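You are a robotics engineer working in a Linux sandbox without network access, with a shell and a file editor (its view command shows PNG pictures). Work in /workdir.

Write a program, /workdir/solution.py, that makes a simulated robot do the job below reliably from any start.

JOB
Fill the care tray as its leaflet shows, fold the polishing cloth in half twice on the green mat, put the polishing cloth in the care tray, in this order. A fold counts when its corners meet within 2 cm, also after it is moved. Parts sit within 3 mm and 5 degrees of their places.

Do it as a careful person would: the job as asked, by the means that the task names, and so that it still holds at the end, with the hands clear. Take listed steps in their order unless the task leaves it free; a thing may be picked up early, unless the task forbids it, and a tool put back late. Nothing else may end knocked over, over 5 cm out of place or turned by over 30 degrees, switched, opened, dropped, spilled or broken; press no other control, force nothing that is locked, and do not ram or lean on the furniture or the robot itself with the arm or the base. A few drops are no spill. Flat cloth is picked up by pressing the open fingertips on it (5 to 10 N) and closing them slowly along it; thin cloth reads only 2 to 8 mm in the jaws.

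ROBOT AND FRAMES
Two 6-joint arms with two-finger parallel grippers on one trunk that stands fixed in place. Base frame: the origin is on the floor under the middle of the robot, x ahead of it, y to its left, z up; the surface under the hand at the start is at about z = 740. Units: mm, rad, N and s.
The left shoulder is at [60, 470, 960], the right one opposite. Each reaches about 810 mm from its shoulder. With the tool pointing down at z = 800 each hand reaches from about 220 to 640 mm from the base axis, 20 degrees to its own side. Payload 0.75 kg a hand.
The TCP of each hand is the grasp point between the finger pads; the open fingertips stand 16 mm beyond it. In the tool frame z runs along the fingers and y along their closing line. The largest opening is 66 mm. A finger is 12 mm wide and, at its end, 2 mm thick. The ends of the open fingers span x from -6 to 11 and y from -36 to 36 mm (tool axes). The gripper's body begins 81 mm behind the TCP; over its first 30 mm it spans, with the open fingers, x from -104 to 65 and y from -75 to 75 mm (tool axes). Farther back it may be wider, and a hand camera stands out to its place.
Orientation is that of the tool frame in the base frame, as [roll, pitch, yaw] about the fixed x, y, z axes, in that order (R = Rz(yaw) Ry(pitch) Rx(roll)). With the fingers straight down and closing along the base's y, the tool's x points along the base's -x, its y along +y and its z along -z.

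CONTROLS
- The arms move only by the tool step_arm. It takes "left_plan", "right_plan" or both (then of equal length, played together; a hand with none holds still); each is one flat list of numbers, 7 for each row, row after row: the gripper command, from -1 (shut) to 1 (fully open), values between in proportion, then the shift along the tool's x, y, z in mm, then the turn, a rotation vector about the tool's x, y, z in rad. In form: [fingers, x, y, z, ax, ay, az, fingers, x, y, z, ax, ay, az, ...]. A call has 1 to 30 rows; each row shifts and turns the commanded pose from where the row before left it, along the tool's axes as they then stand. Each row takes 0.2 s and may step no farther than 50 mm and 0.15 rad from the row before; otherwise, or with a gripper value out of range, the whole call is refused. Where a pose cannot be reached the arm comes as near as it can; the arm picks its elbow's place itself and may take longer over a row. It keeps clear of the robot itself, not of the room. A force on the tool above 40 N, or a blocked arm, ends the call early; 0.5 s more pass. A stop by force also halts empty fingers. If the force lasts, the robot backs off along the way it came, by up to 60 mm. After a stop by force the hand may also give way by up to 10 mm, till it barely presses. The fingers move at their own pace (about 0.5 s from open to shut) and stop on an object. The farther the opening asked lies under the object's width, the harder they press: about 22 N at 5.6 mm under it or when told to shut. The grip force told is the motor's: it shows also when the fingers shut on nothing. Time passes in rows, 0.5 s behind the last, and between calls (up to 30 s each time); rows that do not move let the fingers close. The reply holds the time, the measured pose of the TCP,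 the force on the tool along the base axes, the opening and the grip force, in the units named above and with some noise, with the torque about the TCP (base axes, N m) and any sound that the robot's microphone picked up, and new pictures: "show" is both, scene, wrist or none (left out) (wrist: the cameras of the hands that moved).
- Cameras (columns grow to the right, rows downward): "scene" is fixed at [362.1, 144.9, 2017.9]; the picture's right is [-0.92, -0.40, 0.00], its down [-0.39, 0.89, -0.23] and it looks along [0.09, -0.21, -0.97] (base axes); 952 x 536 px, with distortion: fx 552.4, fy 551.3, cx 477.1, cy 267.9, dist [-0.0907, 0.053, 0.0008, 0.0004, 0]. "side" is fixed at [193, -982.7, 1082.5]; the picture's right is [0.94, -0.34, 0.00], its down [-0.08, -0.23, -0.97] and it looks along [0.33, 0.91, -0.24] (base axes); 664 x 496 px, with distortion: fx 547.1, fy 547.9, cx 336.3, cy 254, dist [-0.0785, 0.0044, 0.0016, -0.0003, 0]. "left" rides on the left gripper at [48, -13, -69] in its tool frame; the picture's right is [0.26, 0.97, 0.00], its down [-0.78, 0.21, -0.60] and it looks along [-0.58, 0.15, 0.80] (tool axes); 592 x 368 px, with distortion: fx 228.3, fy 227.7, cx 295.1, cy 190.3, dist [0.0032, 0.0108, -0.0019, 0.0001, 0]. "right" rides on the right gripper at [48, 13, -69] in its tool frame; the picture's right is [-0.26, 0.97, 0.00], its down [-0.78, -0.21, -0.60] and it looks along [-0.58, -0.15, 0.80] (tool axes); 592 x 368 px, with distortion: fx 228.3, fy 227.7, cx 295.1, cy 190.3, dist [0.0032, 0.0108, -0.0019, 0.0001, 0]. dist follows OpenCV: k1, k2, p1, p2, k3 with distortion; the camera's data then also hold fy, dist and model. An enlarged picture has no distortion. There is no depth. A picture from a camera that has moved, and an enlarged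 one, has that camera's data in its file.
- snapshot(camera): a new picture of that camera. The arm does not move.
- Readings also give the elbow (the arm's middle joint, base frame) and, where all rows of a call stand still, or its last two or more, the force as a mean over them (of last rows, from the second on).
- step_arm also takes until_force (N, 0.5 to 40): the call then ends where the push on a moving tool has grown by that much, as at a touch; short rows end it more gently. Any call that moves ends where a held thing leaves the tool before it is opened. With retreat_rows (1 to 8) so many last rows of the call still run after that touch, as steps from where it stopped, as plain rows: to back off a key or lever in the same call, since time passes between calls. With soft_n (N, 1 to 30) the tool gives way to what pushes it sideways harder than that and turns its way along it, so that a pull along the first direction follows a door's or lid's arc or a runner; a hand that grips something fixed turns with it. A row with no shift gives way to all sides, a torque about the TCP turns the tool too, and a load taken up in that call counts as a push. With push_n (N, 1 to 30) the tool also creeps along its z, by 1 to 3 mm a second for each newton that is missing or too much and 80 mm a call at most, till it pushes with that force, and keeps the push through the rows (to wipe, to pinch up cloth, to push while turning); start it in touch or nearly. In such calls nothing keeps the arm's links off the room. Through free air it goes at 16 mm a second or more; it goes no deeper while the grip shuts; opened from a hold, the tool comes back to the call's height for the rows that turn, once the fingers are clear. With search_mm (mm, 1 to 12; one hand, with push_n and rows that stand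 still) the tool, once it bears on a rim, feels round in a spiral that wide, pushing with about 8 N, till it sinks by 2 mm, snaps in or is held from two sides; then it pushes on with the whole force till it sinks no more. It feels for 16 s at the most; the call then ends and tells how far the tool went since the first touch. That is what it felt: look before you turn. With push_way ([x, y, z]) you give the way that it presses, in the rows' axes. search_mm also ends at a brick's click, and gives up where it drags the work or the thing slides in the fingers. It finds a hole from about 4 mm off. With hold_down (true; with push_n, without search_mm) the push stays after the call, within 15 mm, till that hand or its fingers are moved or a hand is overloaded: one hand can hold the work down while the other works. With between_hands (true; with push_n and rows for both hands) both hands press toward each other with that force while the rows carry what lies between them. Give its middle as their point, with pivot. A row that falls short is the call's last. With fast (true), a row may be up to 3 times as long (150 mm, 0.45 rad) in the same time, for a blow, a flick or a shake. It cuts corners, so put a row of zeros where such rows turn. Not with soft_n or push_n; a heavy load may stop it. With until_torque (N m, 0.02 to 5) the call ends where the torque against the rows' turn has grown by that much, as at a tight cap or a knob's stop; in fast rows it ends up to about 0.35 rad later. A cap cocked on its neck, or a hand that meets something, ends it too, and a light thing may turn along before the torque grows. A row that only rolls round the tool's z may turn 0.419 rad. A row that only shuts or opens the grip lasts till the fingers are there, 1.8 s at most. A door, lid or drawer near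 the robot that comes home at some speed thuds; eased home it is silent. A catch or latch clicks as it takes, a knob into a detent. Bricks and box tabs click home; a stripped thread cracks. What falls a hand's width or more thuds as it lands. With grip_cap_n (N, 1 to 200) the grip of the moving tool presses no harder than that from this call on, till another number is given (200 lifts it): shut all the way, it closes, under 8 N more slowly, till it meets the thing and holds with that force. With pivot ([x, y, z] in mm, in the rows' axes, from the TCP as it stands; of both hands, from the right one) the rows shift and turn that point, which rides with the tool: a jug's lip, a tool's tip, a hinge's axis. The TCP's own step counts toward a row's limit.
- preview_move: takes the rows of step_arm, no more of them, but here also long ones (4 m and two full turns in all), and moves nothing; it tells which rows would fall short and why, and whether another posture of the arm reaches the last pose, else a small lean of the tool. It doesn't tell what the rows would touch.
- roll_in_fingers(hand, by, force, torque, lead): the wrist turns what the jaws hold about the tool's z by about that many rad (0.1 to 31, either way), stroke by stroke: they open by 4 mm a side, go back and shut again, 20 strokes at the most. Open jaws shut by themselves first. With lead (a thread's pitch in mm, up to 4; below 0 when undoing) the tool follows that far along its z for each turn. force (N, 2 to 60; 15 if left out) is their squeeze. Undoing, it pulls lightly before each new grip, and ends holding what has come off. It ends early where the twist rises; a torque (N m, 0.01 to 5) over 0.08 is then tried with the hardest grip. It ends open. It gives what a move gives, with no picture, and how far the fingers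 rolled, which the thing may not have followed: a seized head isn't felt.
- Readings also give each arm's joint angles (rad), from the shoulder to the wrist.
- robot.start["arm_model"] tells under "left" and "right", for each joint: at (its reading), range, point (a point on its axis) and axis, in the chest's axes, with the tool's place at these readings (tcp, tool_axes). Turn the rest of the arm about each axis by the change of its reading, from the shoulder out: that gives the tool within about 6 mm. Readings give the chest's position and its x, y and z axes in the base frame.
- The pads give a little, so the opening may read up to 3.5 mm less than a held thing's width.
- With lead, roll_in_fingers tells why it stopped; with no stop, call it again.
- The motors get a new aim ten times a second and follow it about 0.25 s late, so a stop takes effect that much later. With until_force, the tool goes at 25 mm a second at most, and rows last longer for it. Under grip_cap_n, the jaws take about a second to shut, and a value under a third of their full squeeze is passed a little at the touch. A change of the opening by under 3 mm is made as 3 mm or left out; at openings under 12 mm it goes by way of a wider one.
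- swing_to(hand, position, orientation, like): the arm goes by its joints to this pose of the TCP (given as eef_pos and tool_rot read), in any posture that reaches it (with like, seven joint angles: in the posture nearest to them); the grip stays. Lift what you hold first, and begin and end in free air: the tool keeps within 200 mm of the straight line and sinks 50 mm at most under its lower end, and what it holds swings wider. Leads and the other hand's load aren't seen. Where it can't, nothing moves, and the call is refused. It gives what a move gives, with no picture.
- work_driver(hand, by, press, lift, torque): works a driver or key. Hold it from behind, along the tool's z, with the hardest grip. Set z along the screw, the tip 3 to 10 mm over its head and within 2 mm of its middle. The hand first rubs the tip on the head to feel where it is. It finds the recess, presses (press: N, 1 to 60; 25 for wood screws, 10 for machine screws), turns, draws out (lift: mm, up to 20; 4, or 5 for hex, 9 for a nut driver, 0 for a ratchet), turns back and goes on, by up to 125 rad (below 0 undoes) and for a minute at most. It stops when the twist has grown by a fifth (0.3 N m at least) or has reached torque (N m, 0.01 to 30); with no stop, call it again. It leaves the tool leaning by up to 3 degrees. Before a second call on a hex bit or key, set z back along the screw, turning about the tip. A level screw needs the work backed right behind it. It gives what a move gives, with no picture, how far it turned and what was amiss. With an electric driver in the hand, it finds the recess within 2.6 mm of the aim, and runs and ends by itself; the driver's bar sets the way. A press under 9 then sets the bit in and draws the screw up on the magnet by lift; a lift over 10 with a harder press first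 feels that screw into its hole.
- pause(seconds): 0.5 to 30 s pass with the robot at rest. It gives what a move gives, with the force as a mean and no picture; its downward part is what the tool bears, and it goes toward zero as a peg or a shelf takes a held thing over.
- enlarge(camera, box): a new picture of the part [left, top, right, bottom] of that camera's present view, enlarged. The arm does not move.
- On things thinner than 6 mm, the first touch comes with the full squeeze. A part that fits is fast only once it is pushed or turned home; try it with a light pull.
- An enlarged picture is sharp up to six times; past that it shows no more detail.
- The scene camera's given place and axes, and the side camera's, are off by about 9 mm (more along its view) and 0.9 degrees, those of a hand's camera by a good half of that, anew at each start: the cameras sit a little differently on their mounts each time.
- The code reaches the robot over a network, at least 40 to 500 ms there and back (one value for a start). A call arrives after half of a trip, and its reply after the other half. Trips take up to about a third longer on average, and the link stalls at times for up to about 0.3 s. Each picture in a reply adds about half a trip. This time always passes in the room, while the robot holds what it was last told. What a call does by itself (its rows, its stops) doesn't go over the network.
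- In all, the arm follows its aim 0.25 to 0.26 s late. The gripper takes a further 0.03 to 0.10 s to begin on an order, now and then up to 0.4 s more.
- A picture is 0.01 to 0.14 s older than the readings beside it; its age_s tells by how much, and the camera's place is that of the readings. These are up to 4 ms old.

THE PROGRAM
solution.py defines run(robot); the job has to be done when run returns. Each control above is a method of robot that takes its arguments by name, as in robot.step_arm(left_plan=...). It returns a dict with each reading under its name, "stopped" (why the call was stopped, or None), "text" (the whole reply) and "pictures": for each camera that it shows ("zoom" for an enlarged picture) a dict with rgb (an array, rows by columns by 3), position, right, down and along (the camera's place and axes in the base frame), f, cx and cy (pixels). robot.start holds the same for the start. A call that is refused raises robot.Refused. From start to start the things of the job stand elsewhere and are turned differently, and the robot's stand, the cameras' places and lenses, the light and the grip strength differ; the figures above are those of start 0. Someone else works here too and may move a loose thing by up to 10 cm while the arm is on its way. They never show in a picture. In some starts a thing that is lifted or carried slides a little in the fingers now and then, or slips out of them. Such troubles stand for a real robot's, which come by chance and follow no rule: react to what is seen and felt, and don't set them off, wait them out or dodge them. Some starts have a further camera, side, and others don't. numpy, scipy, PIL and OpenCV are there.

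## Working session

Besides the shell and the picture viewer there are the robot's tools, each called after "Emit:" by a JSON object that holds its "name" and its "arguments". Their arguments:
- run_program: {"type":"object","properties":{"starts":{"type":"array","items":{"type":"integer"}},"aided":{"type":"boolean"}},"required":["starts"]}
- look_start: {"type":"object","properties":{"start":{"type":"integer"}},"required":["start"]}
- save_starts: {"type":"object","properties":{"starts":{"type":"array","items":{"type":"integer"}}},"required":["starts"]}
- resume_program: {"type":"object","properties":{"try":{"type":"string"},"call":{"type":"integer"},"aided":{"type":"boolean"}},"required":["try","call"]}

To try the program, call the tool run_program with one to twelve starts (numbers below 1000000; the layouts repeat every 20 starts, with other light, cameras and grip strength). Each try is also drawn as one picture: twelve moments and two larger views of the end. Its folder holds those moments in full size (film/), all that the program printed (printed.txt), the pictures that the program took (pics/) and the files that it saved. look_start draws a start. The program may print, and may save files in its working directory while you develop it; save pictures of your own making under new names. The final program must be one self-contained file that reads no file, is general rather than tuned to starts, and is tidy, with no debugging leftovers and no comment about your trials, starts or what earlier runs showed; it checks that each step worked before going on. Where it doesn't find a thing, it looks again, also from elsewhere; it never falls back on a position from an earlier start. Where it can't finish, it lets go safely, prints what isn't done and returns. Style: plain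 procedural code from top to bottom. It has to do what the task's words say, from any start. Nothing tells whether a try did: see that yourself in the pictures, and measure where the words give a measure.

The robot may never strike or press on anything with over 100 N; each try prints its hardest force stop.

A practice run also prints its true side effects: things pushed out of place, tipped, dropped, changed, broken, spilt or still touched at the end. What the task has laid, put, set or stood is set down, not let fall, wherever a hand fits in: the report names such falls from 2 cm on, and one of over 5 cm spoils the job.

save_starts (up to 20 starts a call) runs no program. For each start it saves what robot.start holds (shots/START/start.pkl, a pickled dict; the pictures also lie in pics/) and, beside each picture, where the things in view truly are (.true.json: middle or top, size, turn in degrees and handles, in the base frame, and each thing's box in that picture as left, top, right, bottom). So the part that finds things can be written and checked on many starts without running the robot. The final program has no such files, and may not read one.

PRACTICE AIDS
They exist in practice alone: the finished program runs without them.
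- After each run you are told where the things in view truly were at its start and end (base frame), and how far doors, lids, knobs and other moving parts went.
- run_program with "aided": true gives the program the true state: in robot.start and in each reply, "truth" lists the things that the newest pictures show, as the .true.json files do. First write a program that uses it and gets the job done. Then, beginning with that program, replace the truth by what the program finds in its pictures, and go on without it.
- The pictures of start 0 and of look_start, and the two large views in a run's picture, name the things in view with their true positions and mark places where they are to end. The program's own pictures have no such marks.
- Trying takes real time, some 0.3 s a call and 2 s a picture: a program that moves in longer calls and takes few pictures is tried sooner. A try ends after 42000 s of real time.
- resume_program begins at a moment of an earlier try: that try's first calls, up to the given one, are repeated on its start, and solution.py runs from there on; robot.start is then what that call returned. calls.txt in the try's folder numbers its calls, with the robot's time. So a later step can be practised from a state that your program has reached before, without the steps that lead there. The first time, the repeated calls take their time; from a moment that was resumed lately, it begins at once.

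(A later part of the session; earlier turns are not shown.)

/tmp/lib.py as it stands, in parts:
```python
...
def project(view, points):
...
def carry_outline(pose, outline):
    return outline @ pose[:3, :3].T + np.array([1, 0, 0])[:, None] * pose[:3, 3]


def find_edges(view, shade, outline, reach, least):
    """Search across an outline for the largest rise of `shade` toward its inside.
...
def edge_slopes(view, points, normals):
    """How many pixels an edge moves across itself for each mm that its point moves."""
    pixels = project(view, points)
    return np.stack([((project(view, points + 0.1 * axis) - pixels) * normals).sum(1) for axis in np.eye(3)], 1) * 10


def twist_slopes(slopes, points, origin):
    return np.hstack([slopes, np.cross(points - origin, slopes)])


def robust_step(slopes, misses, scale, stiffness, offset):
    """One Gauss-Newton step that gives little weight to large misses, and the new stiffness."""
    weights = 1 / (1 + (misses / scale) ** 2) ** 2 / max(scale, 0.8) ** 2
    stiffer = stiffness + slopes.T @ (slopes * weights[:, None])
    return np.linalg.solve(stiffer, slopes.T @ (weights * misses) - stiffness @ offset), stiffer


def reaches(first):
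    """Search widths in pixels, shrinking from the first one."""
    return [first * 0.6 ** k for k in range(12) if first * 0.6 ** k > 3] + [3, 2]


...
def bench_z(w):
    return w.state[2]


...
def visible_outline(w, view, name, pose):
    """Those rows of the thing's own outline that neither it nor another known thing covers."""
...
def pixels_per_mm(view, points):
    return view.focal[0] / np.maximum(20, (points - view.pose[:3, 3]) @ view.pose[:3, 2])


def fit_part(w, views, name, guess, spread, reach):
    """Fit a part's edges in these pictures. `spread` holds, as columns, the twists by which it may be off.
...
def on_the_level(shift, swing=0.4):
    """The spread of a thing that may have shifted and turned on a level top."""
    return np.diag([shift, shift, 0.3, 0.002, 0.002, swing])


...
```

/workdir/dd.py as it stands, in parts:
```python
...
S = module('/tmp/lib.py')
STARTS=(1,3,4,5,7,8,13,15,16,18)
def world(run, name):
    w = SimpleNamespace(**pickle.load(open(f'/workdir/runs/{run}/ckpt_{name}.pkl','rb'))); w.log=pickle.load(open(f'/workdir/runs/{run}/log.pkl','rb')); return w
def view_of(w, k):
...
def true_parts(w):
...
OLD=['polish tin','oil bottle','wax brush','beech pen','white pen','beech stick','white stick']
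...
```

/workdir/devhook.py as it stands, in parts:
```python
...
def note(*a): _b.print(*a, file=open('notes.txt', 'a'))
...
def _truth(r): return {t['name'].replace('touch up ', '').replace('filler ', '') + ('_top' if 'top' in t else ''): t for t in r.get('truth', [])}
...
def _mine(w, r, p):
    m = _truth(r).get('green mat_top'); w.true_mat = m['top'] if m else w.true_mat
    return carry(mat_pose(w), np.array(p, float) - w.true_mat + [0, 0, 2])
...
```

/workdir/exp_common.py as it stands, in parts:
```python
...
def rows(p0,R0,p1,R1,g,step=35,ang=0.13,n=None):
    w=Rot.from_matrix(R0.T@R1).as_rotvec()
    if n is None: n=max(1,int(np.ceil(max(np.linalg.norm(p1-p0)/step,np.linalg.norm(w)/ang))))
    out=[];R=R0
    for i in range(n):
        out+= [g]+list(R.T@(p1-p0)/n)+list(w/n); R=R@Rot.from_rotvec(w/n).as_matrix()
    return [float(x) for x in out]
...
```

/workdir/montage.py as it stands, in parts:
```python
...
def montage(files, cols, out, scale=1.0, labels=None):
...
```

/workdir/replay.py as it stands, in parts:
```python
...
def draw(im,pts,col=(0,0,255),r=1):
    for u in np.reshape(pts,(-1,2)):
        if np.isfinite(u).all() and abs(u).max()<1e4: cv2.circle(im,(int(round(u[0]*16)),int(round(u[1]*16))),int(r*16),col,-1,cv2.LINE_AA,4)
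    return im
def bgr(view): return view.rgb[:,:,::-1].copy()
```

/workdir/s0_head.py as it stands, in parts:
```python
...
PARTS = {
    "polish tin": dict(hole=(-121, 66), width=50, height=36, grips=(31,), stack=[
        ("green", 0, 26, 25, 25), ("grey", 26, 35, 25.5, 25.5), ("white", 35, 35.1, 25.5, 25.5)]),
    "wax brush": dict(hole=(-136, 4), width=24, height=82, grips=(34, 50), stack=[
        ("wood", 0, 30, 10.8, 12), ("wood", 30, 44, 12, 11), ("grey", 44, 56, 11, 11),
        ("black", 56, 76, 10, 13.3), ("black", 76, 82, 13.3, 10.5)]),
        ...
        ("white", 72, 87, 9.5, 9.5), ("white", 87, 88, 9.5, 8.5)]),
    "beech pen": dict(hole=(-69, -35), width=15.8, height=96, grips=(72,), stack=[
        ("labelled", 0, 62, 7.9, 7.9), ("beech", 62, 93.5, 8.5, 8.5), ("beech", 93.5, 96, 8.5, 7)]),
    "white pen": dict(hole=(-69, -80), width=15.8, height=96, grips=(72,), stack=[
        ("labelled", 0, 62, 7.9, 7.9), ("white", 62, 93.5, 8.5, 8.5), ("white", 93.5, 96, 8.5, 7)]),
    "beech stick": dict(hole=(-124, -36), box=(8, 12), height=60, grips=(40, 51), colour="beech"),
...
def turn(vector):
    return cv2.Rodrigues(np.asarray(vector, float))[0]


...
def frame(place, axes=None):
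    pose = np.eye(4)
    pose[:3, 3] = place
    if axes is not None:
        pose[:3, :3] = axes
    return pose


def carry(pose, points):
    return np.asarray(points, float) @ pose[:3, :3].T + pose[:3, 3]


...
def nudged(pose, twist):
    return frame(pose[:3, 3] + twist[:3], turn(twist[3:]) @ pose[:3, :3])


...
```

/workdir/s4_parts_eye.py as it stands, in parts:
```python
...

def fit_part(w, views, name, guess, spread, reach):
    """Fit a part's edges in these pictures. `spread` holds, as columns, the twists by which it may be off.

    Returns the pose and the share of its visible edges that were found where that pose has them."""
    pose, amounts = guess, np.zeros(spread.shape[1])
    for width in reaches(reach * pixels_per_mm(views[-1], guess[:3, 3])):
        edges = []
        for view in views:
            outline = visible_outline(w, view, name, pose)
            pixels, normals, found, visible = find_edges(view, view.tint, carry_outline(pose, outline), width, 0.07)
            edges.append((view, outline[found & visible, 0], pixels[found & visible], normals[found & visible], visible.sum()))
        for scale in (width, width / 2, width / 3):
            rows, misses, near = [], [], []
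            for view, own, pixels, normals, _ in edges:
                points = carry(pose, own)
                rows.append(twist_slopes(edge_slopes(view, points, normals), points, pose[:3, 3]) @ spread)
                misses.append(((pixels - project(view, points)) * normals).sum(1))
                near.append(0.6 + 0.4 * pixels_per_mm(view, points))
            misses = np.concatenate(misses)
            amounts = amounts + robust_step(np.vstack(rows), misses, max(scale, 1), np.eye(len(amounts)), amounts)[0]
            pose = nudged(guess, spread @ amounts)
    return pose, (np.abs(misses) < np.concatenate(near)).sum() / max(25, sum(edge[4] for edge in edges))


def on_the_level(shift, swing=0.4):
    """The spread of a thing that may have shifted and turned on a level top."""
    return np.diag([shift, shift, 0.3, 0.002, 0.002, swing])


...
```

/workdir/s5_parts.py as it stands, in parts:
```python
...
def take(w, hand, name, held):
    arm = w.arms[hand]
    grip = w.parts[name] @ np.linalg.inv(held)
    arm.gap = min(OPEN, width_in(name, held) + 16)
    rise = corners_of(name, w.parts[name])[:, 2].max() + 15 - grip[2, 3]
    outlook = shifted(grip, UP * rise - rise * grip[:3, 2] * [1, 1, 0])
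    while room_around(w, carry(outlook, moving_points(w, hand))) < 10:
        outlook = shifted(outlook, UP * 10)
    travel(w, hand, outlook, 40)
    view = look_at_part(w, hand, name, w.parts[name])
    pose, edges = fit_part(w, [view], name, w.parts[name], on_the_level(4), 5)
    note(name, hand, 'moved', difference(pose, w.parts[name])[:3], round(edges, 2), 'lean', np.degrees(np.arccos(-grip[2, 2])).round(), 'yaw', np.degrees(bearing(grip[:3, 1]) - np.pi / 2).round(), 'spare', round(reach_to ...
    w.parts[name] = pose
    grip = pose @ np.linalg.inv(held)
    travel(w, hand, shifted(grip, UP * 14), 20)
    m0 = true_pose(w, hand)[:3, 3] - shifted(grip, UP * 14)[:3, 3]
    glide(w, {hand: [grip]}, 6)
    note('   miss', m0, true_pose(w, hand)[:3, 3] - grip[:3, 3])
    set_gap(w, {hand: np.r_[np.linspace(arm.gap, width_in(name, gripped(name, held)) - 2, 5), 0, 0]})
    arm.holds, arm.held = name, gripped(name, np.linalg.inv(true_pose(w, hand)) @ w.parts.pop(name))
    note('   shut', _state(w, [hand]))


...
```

Emit:
{"name": "resume_program", "arguments": {"try": "027_start12", "call": 127}}

```text
start 12: the program ran to its end; ended at 650 s after 136 calls; force stops 0; side effects: none; picture: runs/028_start12/film.png
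truly, at the start (base frame, mm): polish tin middle [421.0, 244.0, 758.0], turned 155.0 degrees; oil bottle middle [331.0, 229.0, 784.0], turned -67.0 degrees; wax brush middle [479.0, 377.0, 781.0], turned -111.0 degrees; beech touch up pen middle [500.0, 220.0, 792.0], turned -90.0 degrees; white touch up pen middle [500.0, 300.0, 792.0], turned -90.0 degrees; beech filler stick middle [665.0, 277.0, 770.0], turned -81.0 degrees; white filler stick middle [698.0, 192.0, 770.0], turned -148.0 degrees; polishing cloth middle [475.0, -19.0, 744.0], its own corners [[323.0, 108.0, 743.0], [340.0, -169.0, 743.0], [626.0, -137.0, 743.0], [611.0, 118.0, 743.0]], 94% lying open; green mat top [470.0, -15.0, 742.0], turned -90.0 degrees; care tray top [526.0, -320.0, 744.0], turned -90.0 degrees; care tray middle [470.0, -320.0, 755.0], turned -90.0 degrees; small drawer box middle [570.0, 580.0, 762.0], turned -90.0 degrees
truly, at the end (base frame, mm): polish tin middle [337.0, -257.0, 764.0], turned 105.0 degrees; oil bottle middle [384.0, -304.0, 790.0], turned -100.0 degrees; wax brush middle [321.0, -319.0, 787.0], turned 150.0 degrees; beech touch up pen middle [389.0, -358.0, 794.0], turned -148.0 degrees; white touch up pen middle [500.0, 300.0, 792.0], turned -90.0 degrees; beech filler stick middle [341.0, -353.0, 792.0], turned -86.0 degrees; white filler stick middle [698.0, 192.0, 770.0], turned -148.0 degrees; polishing cloth middle [475.0, -19.0, 744.0], its own corners [[323.0, 108.0, 743.0], [340.0, -169.0, 743.0], [626.0, -137.0, 743.0], [611.0, 118.0, 743.0]], 94% lying open; green mat top [470.0, -15.0, 742.0], turned -90.0 degrees; care tray top [515.0, -324.0, 744.0], turned -90.0 degrees; riser side middle [365.0, -630.0, 780.0], turned 90.0 degrees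; riser divider middle [435.0, -630.0, 780.0], turned 90.0 degrees; riser side middle [505.0, -630.0, 780.0], turned 90.0 degrees; care tray middle [459.0, -324.0, 755.0], turned -90.0 degrees; small drawer box middle [570.0, 580.0, 762.0], turned -90.0 degrees
cpu 6.8
```

```bash
cd /workdir && grep -v "twist" runs/028_start12/notes.txt | cut -c1-300
```

```text
beech pen left moved [1.07 0.74 0.02] 0.71 lean 12.0 yaw -25.0 spare 131 room 23.1
   miss [ 1.43 -3.82  0.26] [0.31 0.52 0.34]
   shut l: p[508.6 215.3 809. ] F[-1.  -0.5  3.7] gap 15.8 22.7
   hold [-3.84 -0.32  0.77] tilt [-0.06 -3.12  0.01] 0.63
   down True [-0.66 -0.37 -2.39] [ 0.06 -0.04] l: p[370.2  -5.7 806.5] F[-1.1  0.   1.1] gap 15.8 22.5
beech pen right moved [-0.41  2.02  0.04] 0.43 lean 12.0 yaw 60.0 spare 88 room 124.8
   miss [3.63 0.9  0.72] [ 1.08 -2.27 -0.69]
   shut r: p[371.1  -3.9 808. ] F[ 0.  -1.3  0.7] gap 15.8 22.4
checkpoint beech_pen_held after call 144
   hold [ 0.06 -0.42 -0.13] tilt [ 0.45 -0.15 -0.1 ] 0.98
   holes True [ 0.11 -0.2   0.11]
went [0. 0.] [ 0.48 -0.25 11.27] True [  1.13   0.64 -16.63] [-0.1, 0.6, 1.1]
   hold [ 1.15  0.06 -0.57] tilt [-0.02  0.85  0.01] 0.98
   holes True [ 0.17 -0.24  0.21]
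went [-0.  0.] [-0.81  1.   12.75] True [  0.76   0.82 -16.78] [1.2, 0.3, 3.2]
   hold [ 0.41 -0.02 -0.82] tilt [ 0.12  0.26 -0.02] 0.97
   holes True [-0.3   0.33  0.1 ]
went [-0. -0.] [-2.47 -0.14 11.25] True [  1.69   0.66 -16.25] [0.2, -0.6, 1.5]
   hold [ 0.97 -0.01 -0.32] tilt [ 0.04  0.79 -0.  ] 0.97
   holes True [ 0.34 -0.14  0.13]
went [ 0. -0.] [-0.11  1.58 10.72] True [  1.04   0.04 -16.39] [-0.3, 0.5, 2.5]
   hold [ 1.36  0.11 -0.41] tilt [-0.1   1.15  0.04] 0.97
   holes True [-0.35 -0.05 -0.01]
went [1.74 0.99] [ 1.15  1.31 10.98] True [ 4.14  1.83 -0.54] [0.7, -1.0, 2.3]
SEARCH [ 3.62 -0.11 -5.16] [0.8, 0.9, 9.5] 17.5 time_s: 368.3|left_eef_pos: [252.4, 577.7, 1002.3]|left_tool_rot: [-3.115, -0.03, 3.046]|left_force: [-0.3, -0.3, 0.2]|left_mean force: [-0.23, -0.13, 0.04]|left_wrist_torque: [-0.03, 0.0, 0.02]|left_finger_gap: 33.5|left_finger_f
   hold [ 1.47  1.64 -2.11] tilt [-1.04  1.62  0.29] 0.41
   holes True [0.43 0.32 0.03]
went [-1.2  1.6] [-0.73  0.74 13.22] True [ 0.12  2.28 -3.68] [-0.3, -0.6, 1.1]
SEARCH [ 5.4   7.93 -7.  ] [-2.9, -0.3, 7.9] 17.4 time_s: 394.2|left_eef_pos: [252.4, 577.7, 1002.2]|left_tool_rot: [-3.115, -0.03, 3.048]|left_force: [-0.1, -0.7, -0.2]|left_mean force: [-0.12, -0.02, -0.02]|left_wrist_torque: [0.02, -0.02, -0.01]|left_finger_gap: 33.5|left_fing
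   hold [ 7.   -2.64 -2.62] tilt [ 1.7   6.06 -0.58] 0.33
   holes True [-0.52 -0.37 -0.08]
went [-1.43 -1.4 ] [-2.75 -1.14 11.72] True [ 0.43 -1.09 -7.9 ] [0.1, 0.4, 3.2]
SEARCH [  6.65   4.98 -11.59] [-1.0, -2.7, 8.9] 17.5 time_s: 420.4|left_eef_pos: [252.4, 577.7, 1002.2]|left_tool_rot: [-3.115, -0.03, 3.048]|left_force: [-0.7, 0.5, 1.2]|left_mean force: [-0.07, -0.02, 0.01]|left_wrist_torque: [0.0, 0.02, -0.01]|left_finger_gap: 33.5|left_finger_fo
   hold [-4.53 -0.55  1.19] tilt [ 0.52 -3.83 -0.31] 0.58
   holes True [ 0.15  0.5  -0.13]
went [ 1.57 -1.24] [ 2.43 -0.98 11.54] False [  1.45  -0.41 -21.81] [0.5, 0.5, 1.9]
   hold [-1.38  1.05  0.44] tilt [-0.75 -1.21  0.22] 0.5
   holes True [-0.48 -0.35 -0.04]
went [1.54 2.58] [ 1.94  2.29 12.09] False [  0.97   1.38 -21.9 ] [1.2, -0.2, 1.6]
beech stick left moved [4.1  0.91 0.14] 0.66 lean 28.0 yaw 10.0 spare 47 room 36.8
   miss [ 3.62 -0.28  1.18] [1.18 0.95 1.5 ]
   shut l: p[679.6 272.8 773.3] F[-0.5  1.2  3.2] gap 23.0 22.7
   hold [ 0.45 -0.14 -2.63] tilt [ 0.24  1.23 -0.13] 0.96
   down True [ 3.43 -0.51 -0.82] [-0.21  0.43] l: p[375.6  -8.8 774.3] F[0.  1.6 3.2] gap 23.0 22.1
beech stick right moved [-0.52  1.15  0.13] 0.93 lean 12.0 yaw 30.0 spare 84 room 123.4
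   miss [0.65 3.36 1.48] [-0.13  0.17  0.7 ]
   shut r: p[376.1  -6.8 777.1] F[-1.4 -3.4  4.3] gap 15.1 23.1
checkpoint beech_stick_held after call 211
   hold [0.16 0.33 0.39] tilt [-0.4   0.31  0.08] 0.61
   holes True [-0.21  0.23 -0.2 ]
went [0. 0.] [-1.06 -1.11 12.45] True [  0.09   0.58 -16.83] [1.2, 0.5, 2.6]
   hold [0.08 0.17 0.14] tilt [-0.37  0.35  0.08] 0.71
   holes True [-0.37 -0.13 -0.02]
went [-0.  0.] [-0.22  0.35 11.63] True [  0.3    0.45 -17.2 ] [0.0, 0.9, 1.2]
   hold [ 1.43  0.17 -0.38] tilt [-0.22  2.16  0.02] 0.64
   holes True [ 0.11 -0.4  -0.04]
went [-0. -0.] [ 0.43  0.65 10.93] True [ -0.72   0.41 -16.98] [2.4, 1.3, 1.0]
   hold [ 0.47 -0.01 -0.38] tilt [ 0.04  0.56 -0.02] 0.68
   holes True [-1.35 -0.59 -0.09]
went [ 0. -0.] [ 1.44  0.35 12.73] True [ -0.95  -0.09 -16.74] [2.0, 0.7, 1.4]
   hold [ 1.21 -0.1  -0.57] tilt [ 0.15  2.17 -0.08] 0.68
   holes True [-1.59 -1.17 -0.02]
went [1.74 0.99] [ 2.56  0.69 11.37] True [ 2.25  0.57 -0.75] [2.0, 0.3, 1.6]
   !! 109 stopped in row 3 (right hand): it sank and bears again, or is held from two sides; the commanded pose is now t
SEARCH [ -2.98   0.55 -17.43] [0.2, -1.9, 7.7] 9.6 time_s: 545.7|left_eef_pos: [255.3, 578.6, 1002.3]|left_tool_rot: [-3.11, -0.026, 3.038]|left_force: [-0.3, -0.7, 0.6]|left_mean force: [-0.12, -0.13, -0.03]|left_wrist_torque: [0.02, 0.03, 0.01]|left_finger_gap: 41.4|left_finger_
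   hold [ 2.65 -0.17 -1.98] tilt [ 0.34  4.05 -0.17] 0.71
   holes False [0. 0. 0.]
went [-1.2  1.6] [-0.35  1.7  12.16] True [-2.81  2.14 -0.84] [1.1, 1.3, 2.4]
   !! 115 stopped in row 3 (right hand): it sank and bears again, or is held from two sides; the commanded pose is now t
SEARCH [ -6.96   0.62 -16.95] [0.2, -1.0, 0.6] 9.2 time_s: 564.1|left_eef_pos: [255.3, 578.7, 1002.3]|left_tool_rot: [-3.11, -0.026, 3.038]|left_force: [0.6, -0.1, 0.6]|left_mean force: [-0.08, -0.03, 0.1]|left_wrist_torque: [-0.01, 0.01, 0.05]|left_finger_gap: 41.4|left_finger_fo
   hold [ 1.33 -0.44 -1.51] tilt [ 0.64  2.28 -0.27] 0.58
   holes False [0. 0. 0.]
went [-1.43 -1.4 ] [-1.14 -1.15 13.13] True [-1.4  -1.63 -0.61] [0.7, 1.0, 2.4]
   !! 121 stopped in row 3 (right hand): it sank and bears again, or is held from two sides; the commanded pose is now t
SEARCH [ -8.86   0.77 -16.89] [-0.5, -1.4, 1.4] 14.3 time_s: 587.9|left_eef_pos: [255.3, 578.7, 1002.2]|left_tool_rot: [-3.11, -0.026, 3.038]|left_force: [-0.7, 0.7, 0.6]|left_mean force: [-0.03, -0.02, -0.03]|left_wrist_torque: [0.01, 0.02, -0.01]|left_finger_gap: 41.4|left_finger_
   hold [-0.71  0.03 -0.66] tilt [ 0.65  0.47 -0.28] 0.84
   holes False [0. 0. 0.]
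went [ 1.57 -1.24] [ 1.52 -0.14 13.79] True [ 1.99 -1.38 -0.13] [1.7, 1.0, 1.1]
SEARCH [ 1.09  1.41 -0.34] [-0.7, -1.0, 13.6] 17.5 time_s: 614.7|left_eef_pos: [255.3, 578.7, 1002.2]|left_tool_rot: [-3.11, -0.026, 3.038]|left_force: [0.0, 0.4, 0.6]|left_mean force: [-0.03, -0.07, 0.03]|left_wrist_torque: [0.0, -0.01, 0.03]|left_finger_gap: 41.4|left_finger_for
   hold [ 0.12 -0.15  0.02] tilt [ 0.08  0.83 -0.02] 0.77
   holes False [0. 0. 0.]
went [1.54 2.58] [ 1.46  3.33 13.53] True [ 2.52  3.43 -0.43] [0.6, 0.9, 2.9]
SEARCH [-1.1   7.03 -0.34] [-3.0, -0.8, 5.8] 17.3 time_s: 640.7|left_eef_pos: [255.3, 578.7, 1002.2]|left_tool_rot: [-3.11, -0.026, 3.038]|left_force: [0.2, -0.1, -0.2]|left_mean force: [0.02, 0.0, 0.0]|left_wrist_torque: [0.0, 0.02, 0.02]|left_finger_gap: 41.4|left_finger_force:
```

```bash
cd /workdir
cat > d12.py <<'E'
from dd import *
w=world('027_start12','white_stick'); L=w.log
ks=[k for k,x in enumerate(L) if x[0]=='enlarge'][1:]
ims=[]
for i,name in enumerate(S.PARTS):
    for k in (ks[4*i],ks[4*i+2]):
        v=view_of(w,k); w.parts={}
        T={}
        T.update(S._truth(L[k][2]))
        if name not in T: continue
        w.true_mat=[470,-15,742]; p=S._mine(w,{},T[name]['centre'])-S.UP*S.PARTS[name]['height']/2; p[2]=S.bench_z(w)+T[name]['foot_top_z'][0]-740
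        g=S.frame(p,S.turn(S.UP*(np.radians(T[name]['yaw']+90)+w.state[3])))
        pose,e=S.fit_part(w,[v],name,g,S.on_the_level(4),5)
        o=S.visible_outline(w,v,name,pose); px=S.project(v,S.carry(pose,o[:,0]))
        f,n,found,vis=S.find_edges(v,v.tint,S.carry_outline(pose,o),2,0.07)
        miss=((f-px)*n).sum(1); ppm=S.pixels_per_mm(v,pose[:3,3])
        c=(px.min(0)+px.max(0))/2; s=300/(np.ptp(px,axis=0).max()+24); M=np.array([[s,0,150-s*c[0]],[0,s,150-s*c[1]]])
        im=cv2.warpAffine(bgr(v),M,(300,300),flags=cv2.INTER_CUBIC)
        draw(im,(px*s+M[:,2])[found&vis],(0,255,0),0.8); draw(im,(px*s+M[:,2])[~found&vis],(0,0,255),0.8)
        ims.append(im); print(name,k,(pose-g)[:3,3],T[name]['foot_top_z'],round(e,2),round(ppm,1))
montage(ims,5,'v/a.png')
E
python3 d12.py
```

```text
polish tin 4 [1.95 0.74 0.02] [740.0, 776.0] 0.79 3.7
polish tin 16 [-0.53  0.77 -0.18] [743.0, 780.0] 0.82 4.1
wax brush 29 [ 2.78  1.41 -0.03] [740.0, 822.0] 0.77 3.4
wax brush 41 [0.4  1.74 0.14] [743.0, 825.0] 0.67 3.7
oil bottle 54 [1.52 0.93 0.11] [740.0, 828.0] 0.87 3.2
oil bottle 66 [0.99 0.72 0.02] [743.0, 831.0] 0.54 3.5
beech pen 79 [1.62 0.35 0.01] [744.0, 840.0] 0.49 3.4
beech pen 91 [0.49 1.26 0.  ] [743.0, 839.0] 0.42 3.6
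white pen 121 [2.67 0.22 0.03] [744.0, 840.0] 0.43 3.3
white pen 133 [0.35 1.67 0.  ] [743.0, 839.0] 0.38 3.7
beech stick 146 [4.79 1.67 0.63] [740.0, 800.0] 0.82 4.0
beech stick 158 [0.1  1.03 0.16] [743.0, 803.0] 0.72 3.9
white stick 175 [ 0.92 -0.12  0.06] [740.0, 800.0] 0.63 4.1
white stick 187 [0.82 0.73 0.  ] [743.0, 803.0] 0.58 4.3
```

View /workdir/v/a.png

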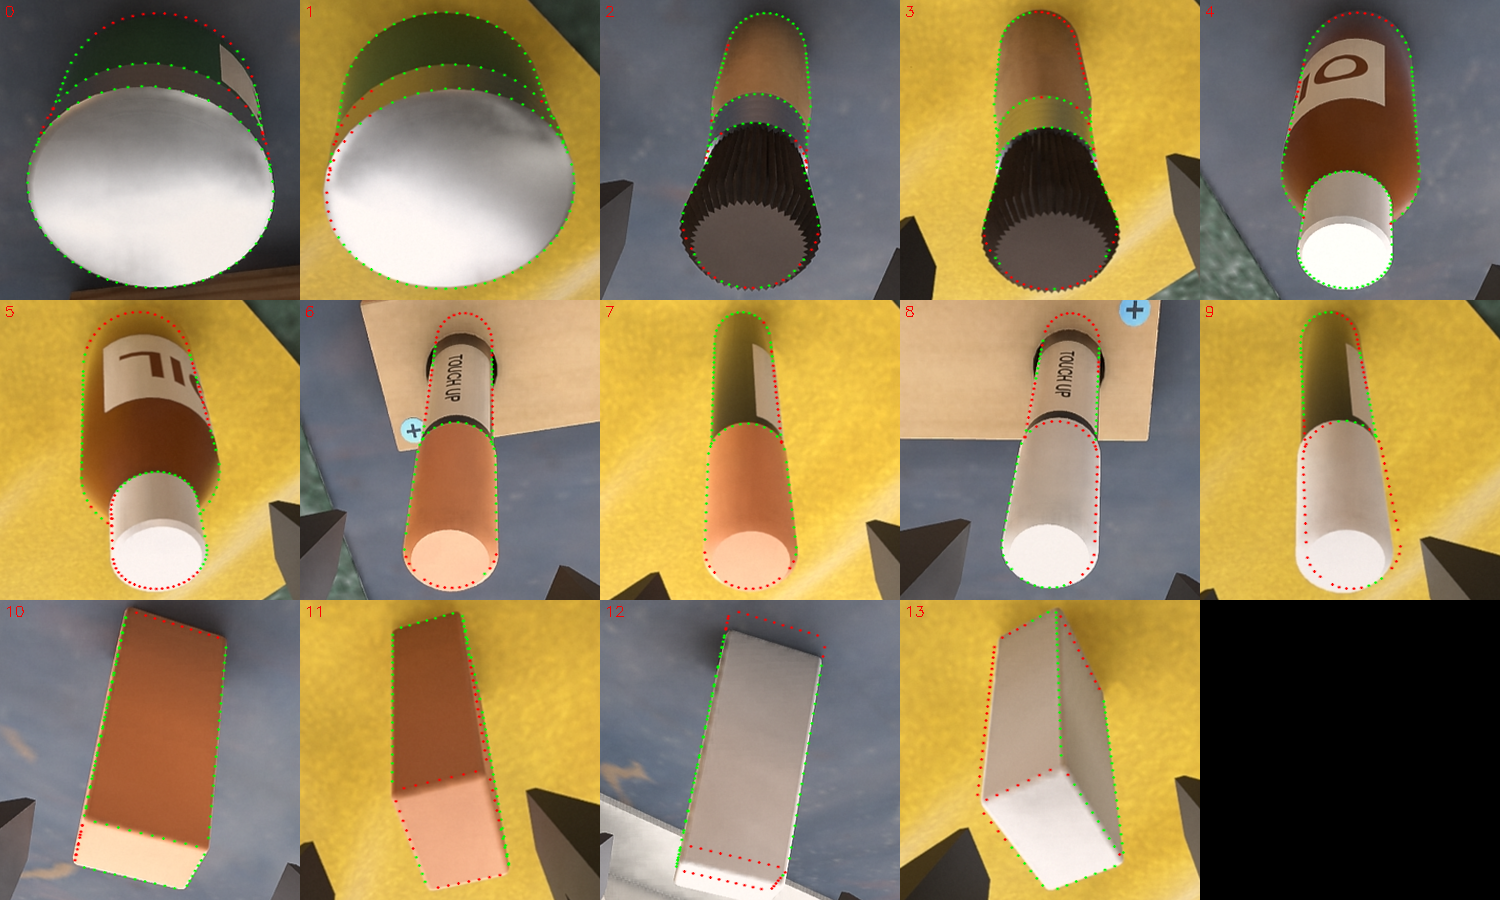

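```bash
cd /workdir && cat > d12.py <<'E'
from dd import *
cases=[]
w=world('027_start12','white_stick'); L=w.log
ks=[k for k,x in enumerate(L) if x[0]=='enlarge'][1:]
for i,name in enumerate(S.PARTS):
    for k in (ks[4*i],ks[4*i+2]):
        v=view_of(w,k); T=S._truth(L[k][2]); w.true_mat=[470,-15,742]
        p=S._mine(w,{},T[name]['centre'])-S.UP*S.PARTS[name]['height']/2; p[2]=S.bench_z(w)+T[name]['foot_top_z'][0]-740+.5*(k==ks[4*i+2])
        cases.append((name,v,S.frame(p,S.turn(S.UP*(np.radians(T[name]['yaw']+90)+w.state[3]))),{'stand':S.frame([*S._mine(w,{},[500,260,740])[:2],S.bench_z(w)],S.turn(S.UP*w.state[3]))}))
for s in STARTS[:6]:
    w2=world(f'024_start{s}','survey'); P=true_parts(w2)
    for n,k in zip(OLD,range(54,68,2)):
        if k<len(w2.log): cases.append((n,view_of(w2,k),P[n],P))
def run(key):
    out=[]
    for name,v,g,P in cases:
        if key in name:
            w.parts=P; pose,e=S.fit_part(w,[v],name,g,np.diag([4,4,2,.02,.02,.4]),6); out.append((e,(pose-g)[2,3],np.degrees(np.arccos(pose[2,2]))))
    out=np.array(out); return f'share {out[:,0].mean():.2f} min {out[:,0].min():.2f} dz {np.median(out[:,1]):.2f} sd {out[:,1].std():.2f} tilt {np.median(out[:,2]):.1f}'
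if __name__=='__main__':
    for k in ('tin','brush','bottle','pen','stick'): print(k,run(k))
    for top in ((94,8.5,7.5),(95,8.5,7.8),(94.5,8.5,8)):
        for r in (7.9,8.0):
            for n in ('beech pen','white pen'):
                c=n.split()[0]; S.PARTS[n]['stack']=[("labelled",0,62,r,r),(c,62,top[0],top[1],top[1]),(c,top[0],96,top[1],top[2])]
            print(top,r,run('pen'))
    po=S.pieces_of
    for sh in (0.15,0.3,0.45):
        def pieces(name):
            p=po(name)
            if 'stick' in name: c=p[0][1]; return [(p[0][0],c-sh*np.sign(c-c.mean(0)))]
            return p
        S.pieces_of=pieces; print(sh,run('stick'))
E
python3 d12.py
```

```text
tin share 0.87 min 0.77 dz -0.70 sd 0.51 tilt 0.9
brush share 0.85 min 0.81 dz 0.86 sd 0.68 tilt 0.3
bottle share 0.90 min 0.69 dz 2.40 sd 0.30 tilt 0.2
pen share 0.87 min 0.69 dz 1.49 sd 0.66 tilt 0.4
stick share 0.91 min 0.79 dz -1.37 sd 2.35 tilt 0.4
(94, 8.5, 7.5) 7.9 share 0.84 min 0.54 dz 1.19 sd 0.83 tilt 0.6
(94, 8.5, 7.5) 8.0 share 0.89 min 0.80 dz 1.50 sd 0.68 tilt 0.7
(95, 8.5, 7.8) 7.9 share 0.83 min 0.27 dz 1.01 sd 0.87 tilt 0.7
(95, 8.5, 7.8) 8.0 share 0.90 min 0.79 dz 0.88 sd 0.80 tilt 0.8
(94.5, 8.5, 8) 7.9 share 0.82 min 0.48 dz 0.51 sd 0.87 tilt 0.7
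(94.5, 8.5, 8) 8.0 share 0.87 min 0.68 dz 0.63 sd 0.89 tilt 0.8
0.15 share 0.90 min 0.79 dz 0.43 sd 1.84 tilt 0.5
0.3 share 0.91 min 0.72 dz 2.11 sd 1.66 tilt 0.4
0.45 share 0.90 min 0.62 dz 3.16 sd 1.62 tilt 0.4
```

```bash
cd /workdir && python3 - <<'E'
s=open('s4_parts_eye.py').read()
a=s.index('def fit_part'); b=s.index('def on_the_level')
s=s[:a]+'''def fit_part(w, view, name, guess, spread, reach):
    """Fit a part's edges in a picture. `spread` holds, as columns, the twists by which it may be off.

    Bright or rounded things look a little larger or smaller than they are, so their swell is fitted too.
    Returns the pose and the share of its visible edges that were found where that pose has them."""
    pose, amounts = guess, np.zeros(spread.shape[1] + 1)

    def placed(outline):
        return carry_outline(pose, outline - 0.25 * amounts[-1] * outline[:, 2:] * [[1], [0], [0]])

    for width in reaches(reach * pixels_per_mm(view, guess[:3, 3])):
        outline = visible_outline(w, view, name, pose)
        if len(outline) < 10:
            return pose, 0.0
        pixels, normals, found, visible = find_edges(view, view.tint, placed(outline), width, 0.07)
        outline, pixels, normals = (rows[found & visible] for rows in (outline, pixels, normals))
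        for scale in (width, width / 2, width / 3):
            points, _, inward = np.moveaxis(placed(outline), 1, 0)
            slopes, misses = edge_slopes(view, points, normals), ((pixels - project(view, points)) * normals).sum(1)
            slopes = np.c_[twist_slopes(slopes, points, pose[:3, 3]) @ spread, -0.25 * (slopes * inward).sum(1)]
            amounts = amounts + robust_step(slopes, misses, max(scale, 1), np.eye(len(amounts)), amounts)[0]
            pose = nudged(guess, spread @ amounts[:-1])
    return pose, (np.abs(misses) < 0.6 + 0.4 * pixels_per_mm(view, points)).sum() / max(25, visible.sum())


'''+s[b:]
s=s.replace('fit_part(w, [view], name','fit_part(w, view, name')
open('s4_parts_eye.py','w').write(s)
s=open('s5_parts.py').read().replace('fit_part(w, [view],','fit_part(w, view,'); open('s5_parts.py','w').write(s)
s=open('s0_head.py').read()
s=s.replace('7.9, 7.9), ("beech", 62, 93.5, 8.5, 8.5), ("beech", 93.5, 96, 8.5, 7)','8, 8), ("beech", 62, 94.5, 8.5, 8.5), ("beech", 94.5, 96, 8.5, 7.6)').replace('7.9, 7.9), ("white", 62, 93.5, 8.5, 8.5), ("white", 93.5, 96, 8.5, 7)','8, 8), ("white", 62, 94.5, 8.5, 8.5), ("white", 94.5, 96, 8.5, 7.6)').replace('width=15.8','width=16')
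open('s0_head.py','w').write(s)
s=open('d12.py').read().replace('[v],name','v,name').replace('[4,4,2,','[4,4,SZ,')
s=s[:s.index("if __name__")]+'''for SZ in (2,1):
    for k in ('tin','brush','bottle','pen','stick'): print(SZ,k,run(k))
for r,h in ((9.8,88),(10,88),(9.5,89)):
    S.PARTS['oil bottle']['stack'][3:]=[("white", 72, h-1, r, r), ("white", h-1, h, r, r-1)]; print(r,h,run('bottle'))
'''
open('d12.py','w').write(s)
E
python3 d12.py
```

```text
2 tin share 0.87 min 0.73 dz -0.76 sd 0.53 tilt 0.8
2 brush share 0.86 min 0.81 dz 0.84 sd 0.69 tilt 0.3
2 bottle share 0.85 min 0.60 dz 1.11 sd 0.49 tilt 0.2
2 pen share 0.88 min 0.78 dz 1.00 sd 0.79 tilt 0.8
2 stick share 0.91 min 0.80 dz -0.43 sd 1.28 tilt 0.3
1 tin share 0.86 min 0.61 dz -0.25 sd 0.32 tilt 0.8
1 brush share 0.86 min 0.81 dz 0.34 sd 0.32 tilt 0.2
1 bottle share 0.87 min 0.67 dz 0.38 sd 0.32 tilt 0.3
1 pen share 0.86 min 0.68 dz 0.27 sd 0.20 tilt 0.6
1 stick share 0.92 min 0.80 dz -0.18 sd 0.72 tilt 0.4
9.8 88 share 0.91 min 0.76 dz 0.18 sd 0.26 tilt 0.5
10 88 share 0.88 min 0.82 dz -0.07 sd 0.19 tilt 0.7
9.5 89 share 0.93 min 0.84 dz -0.52 sd 0.25 tilt 0.2
```

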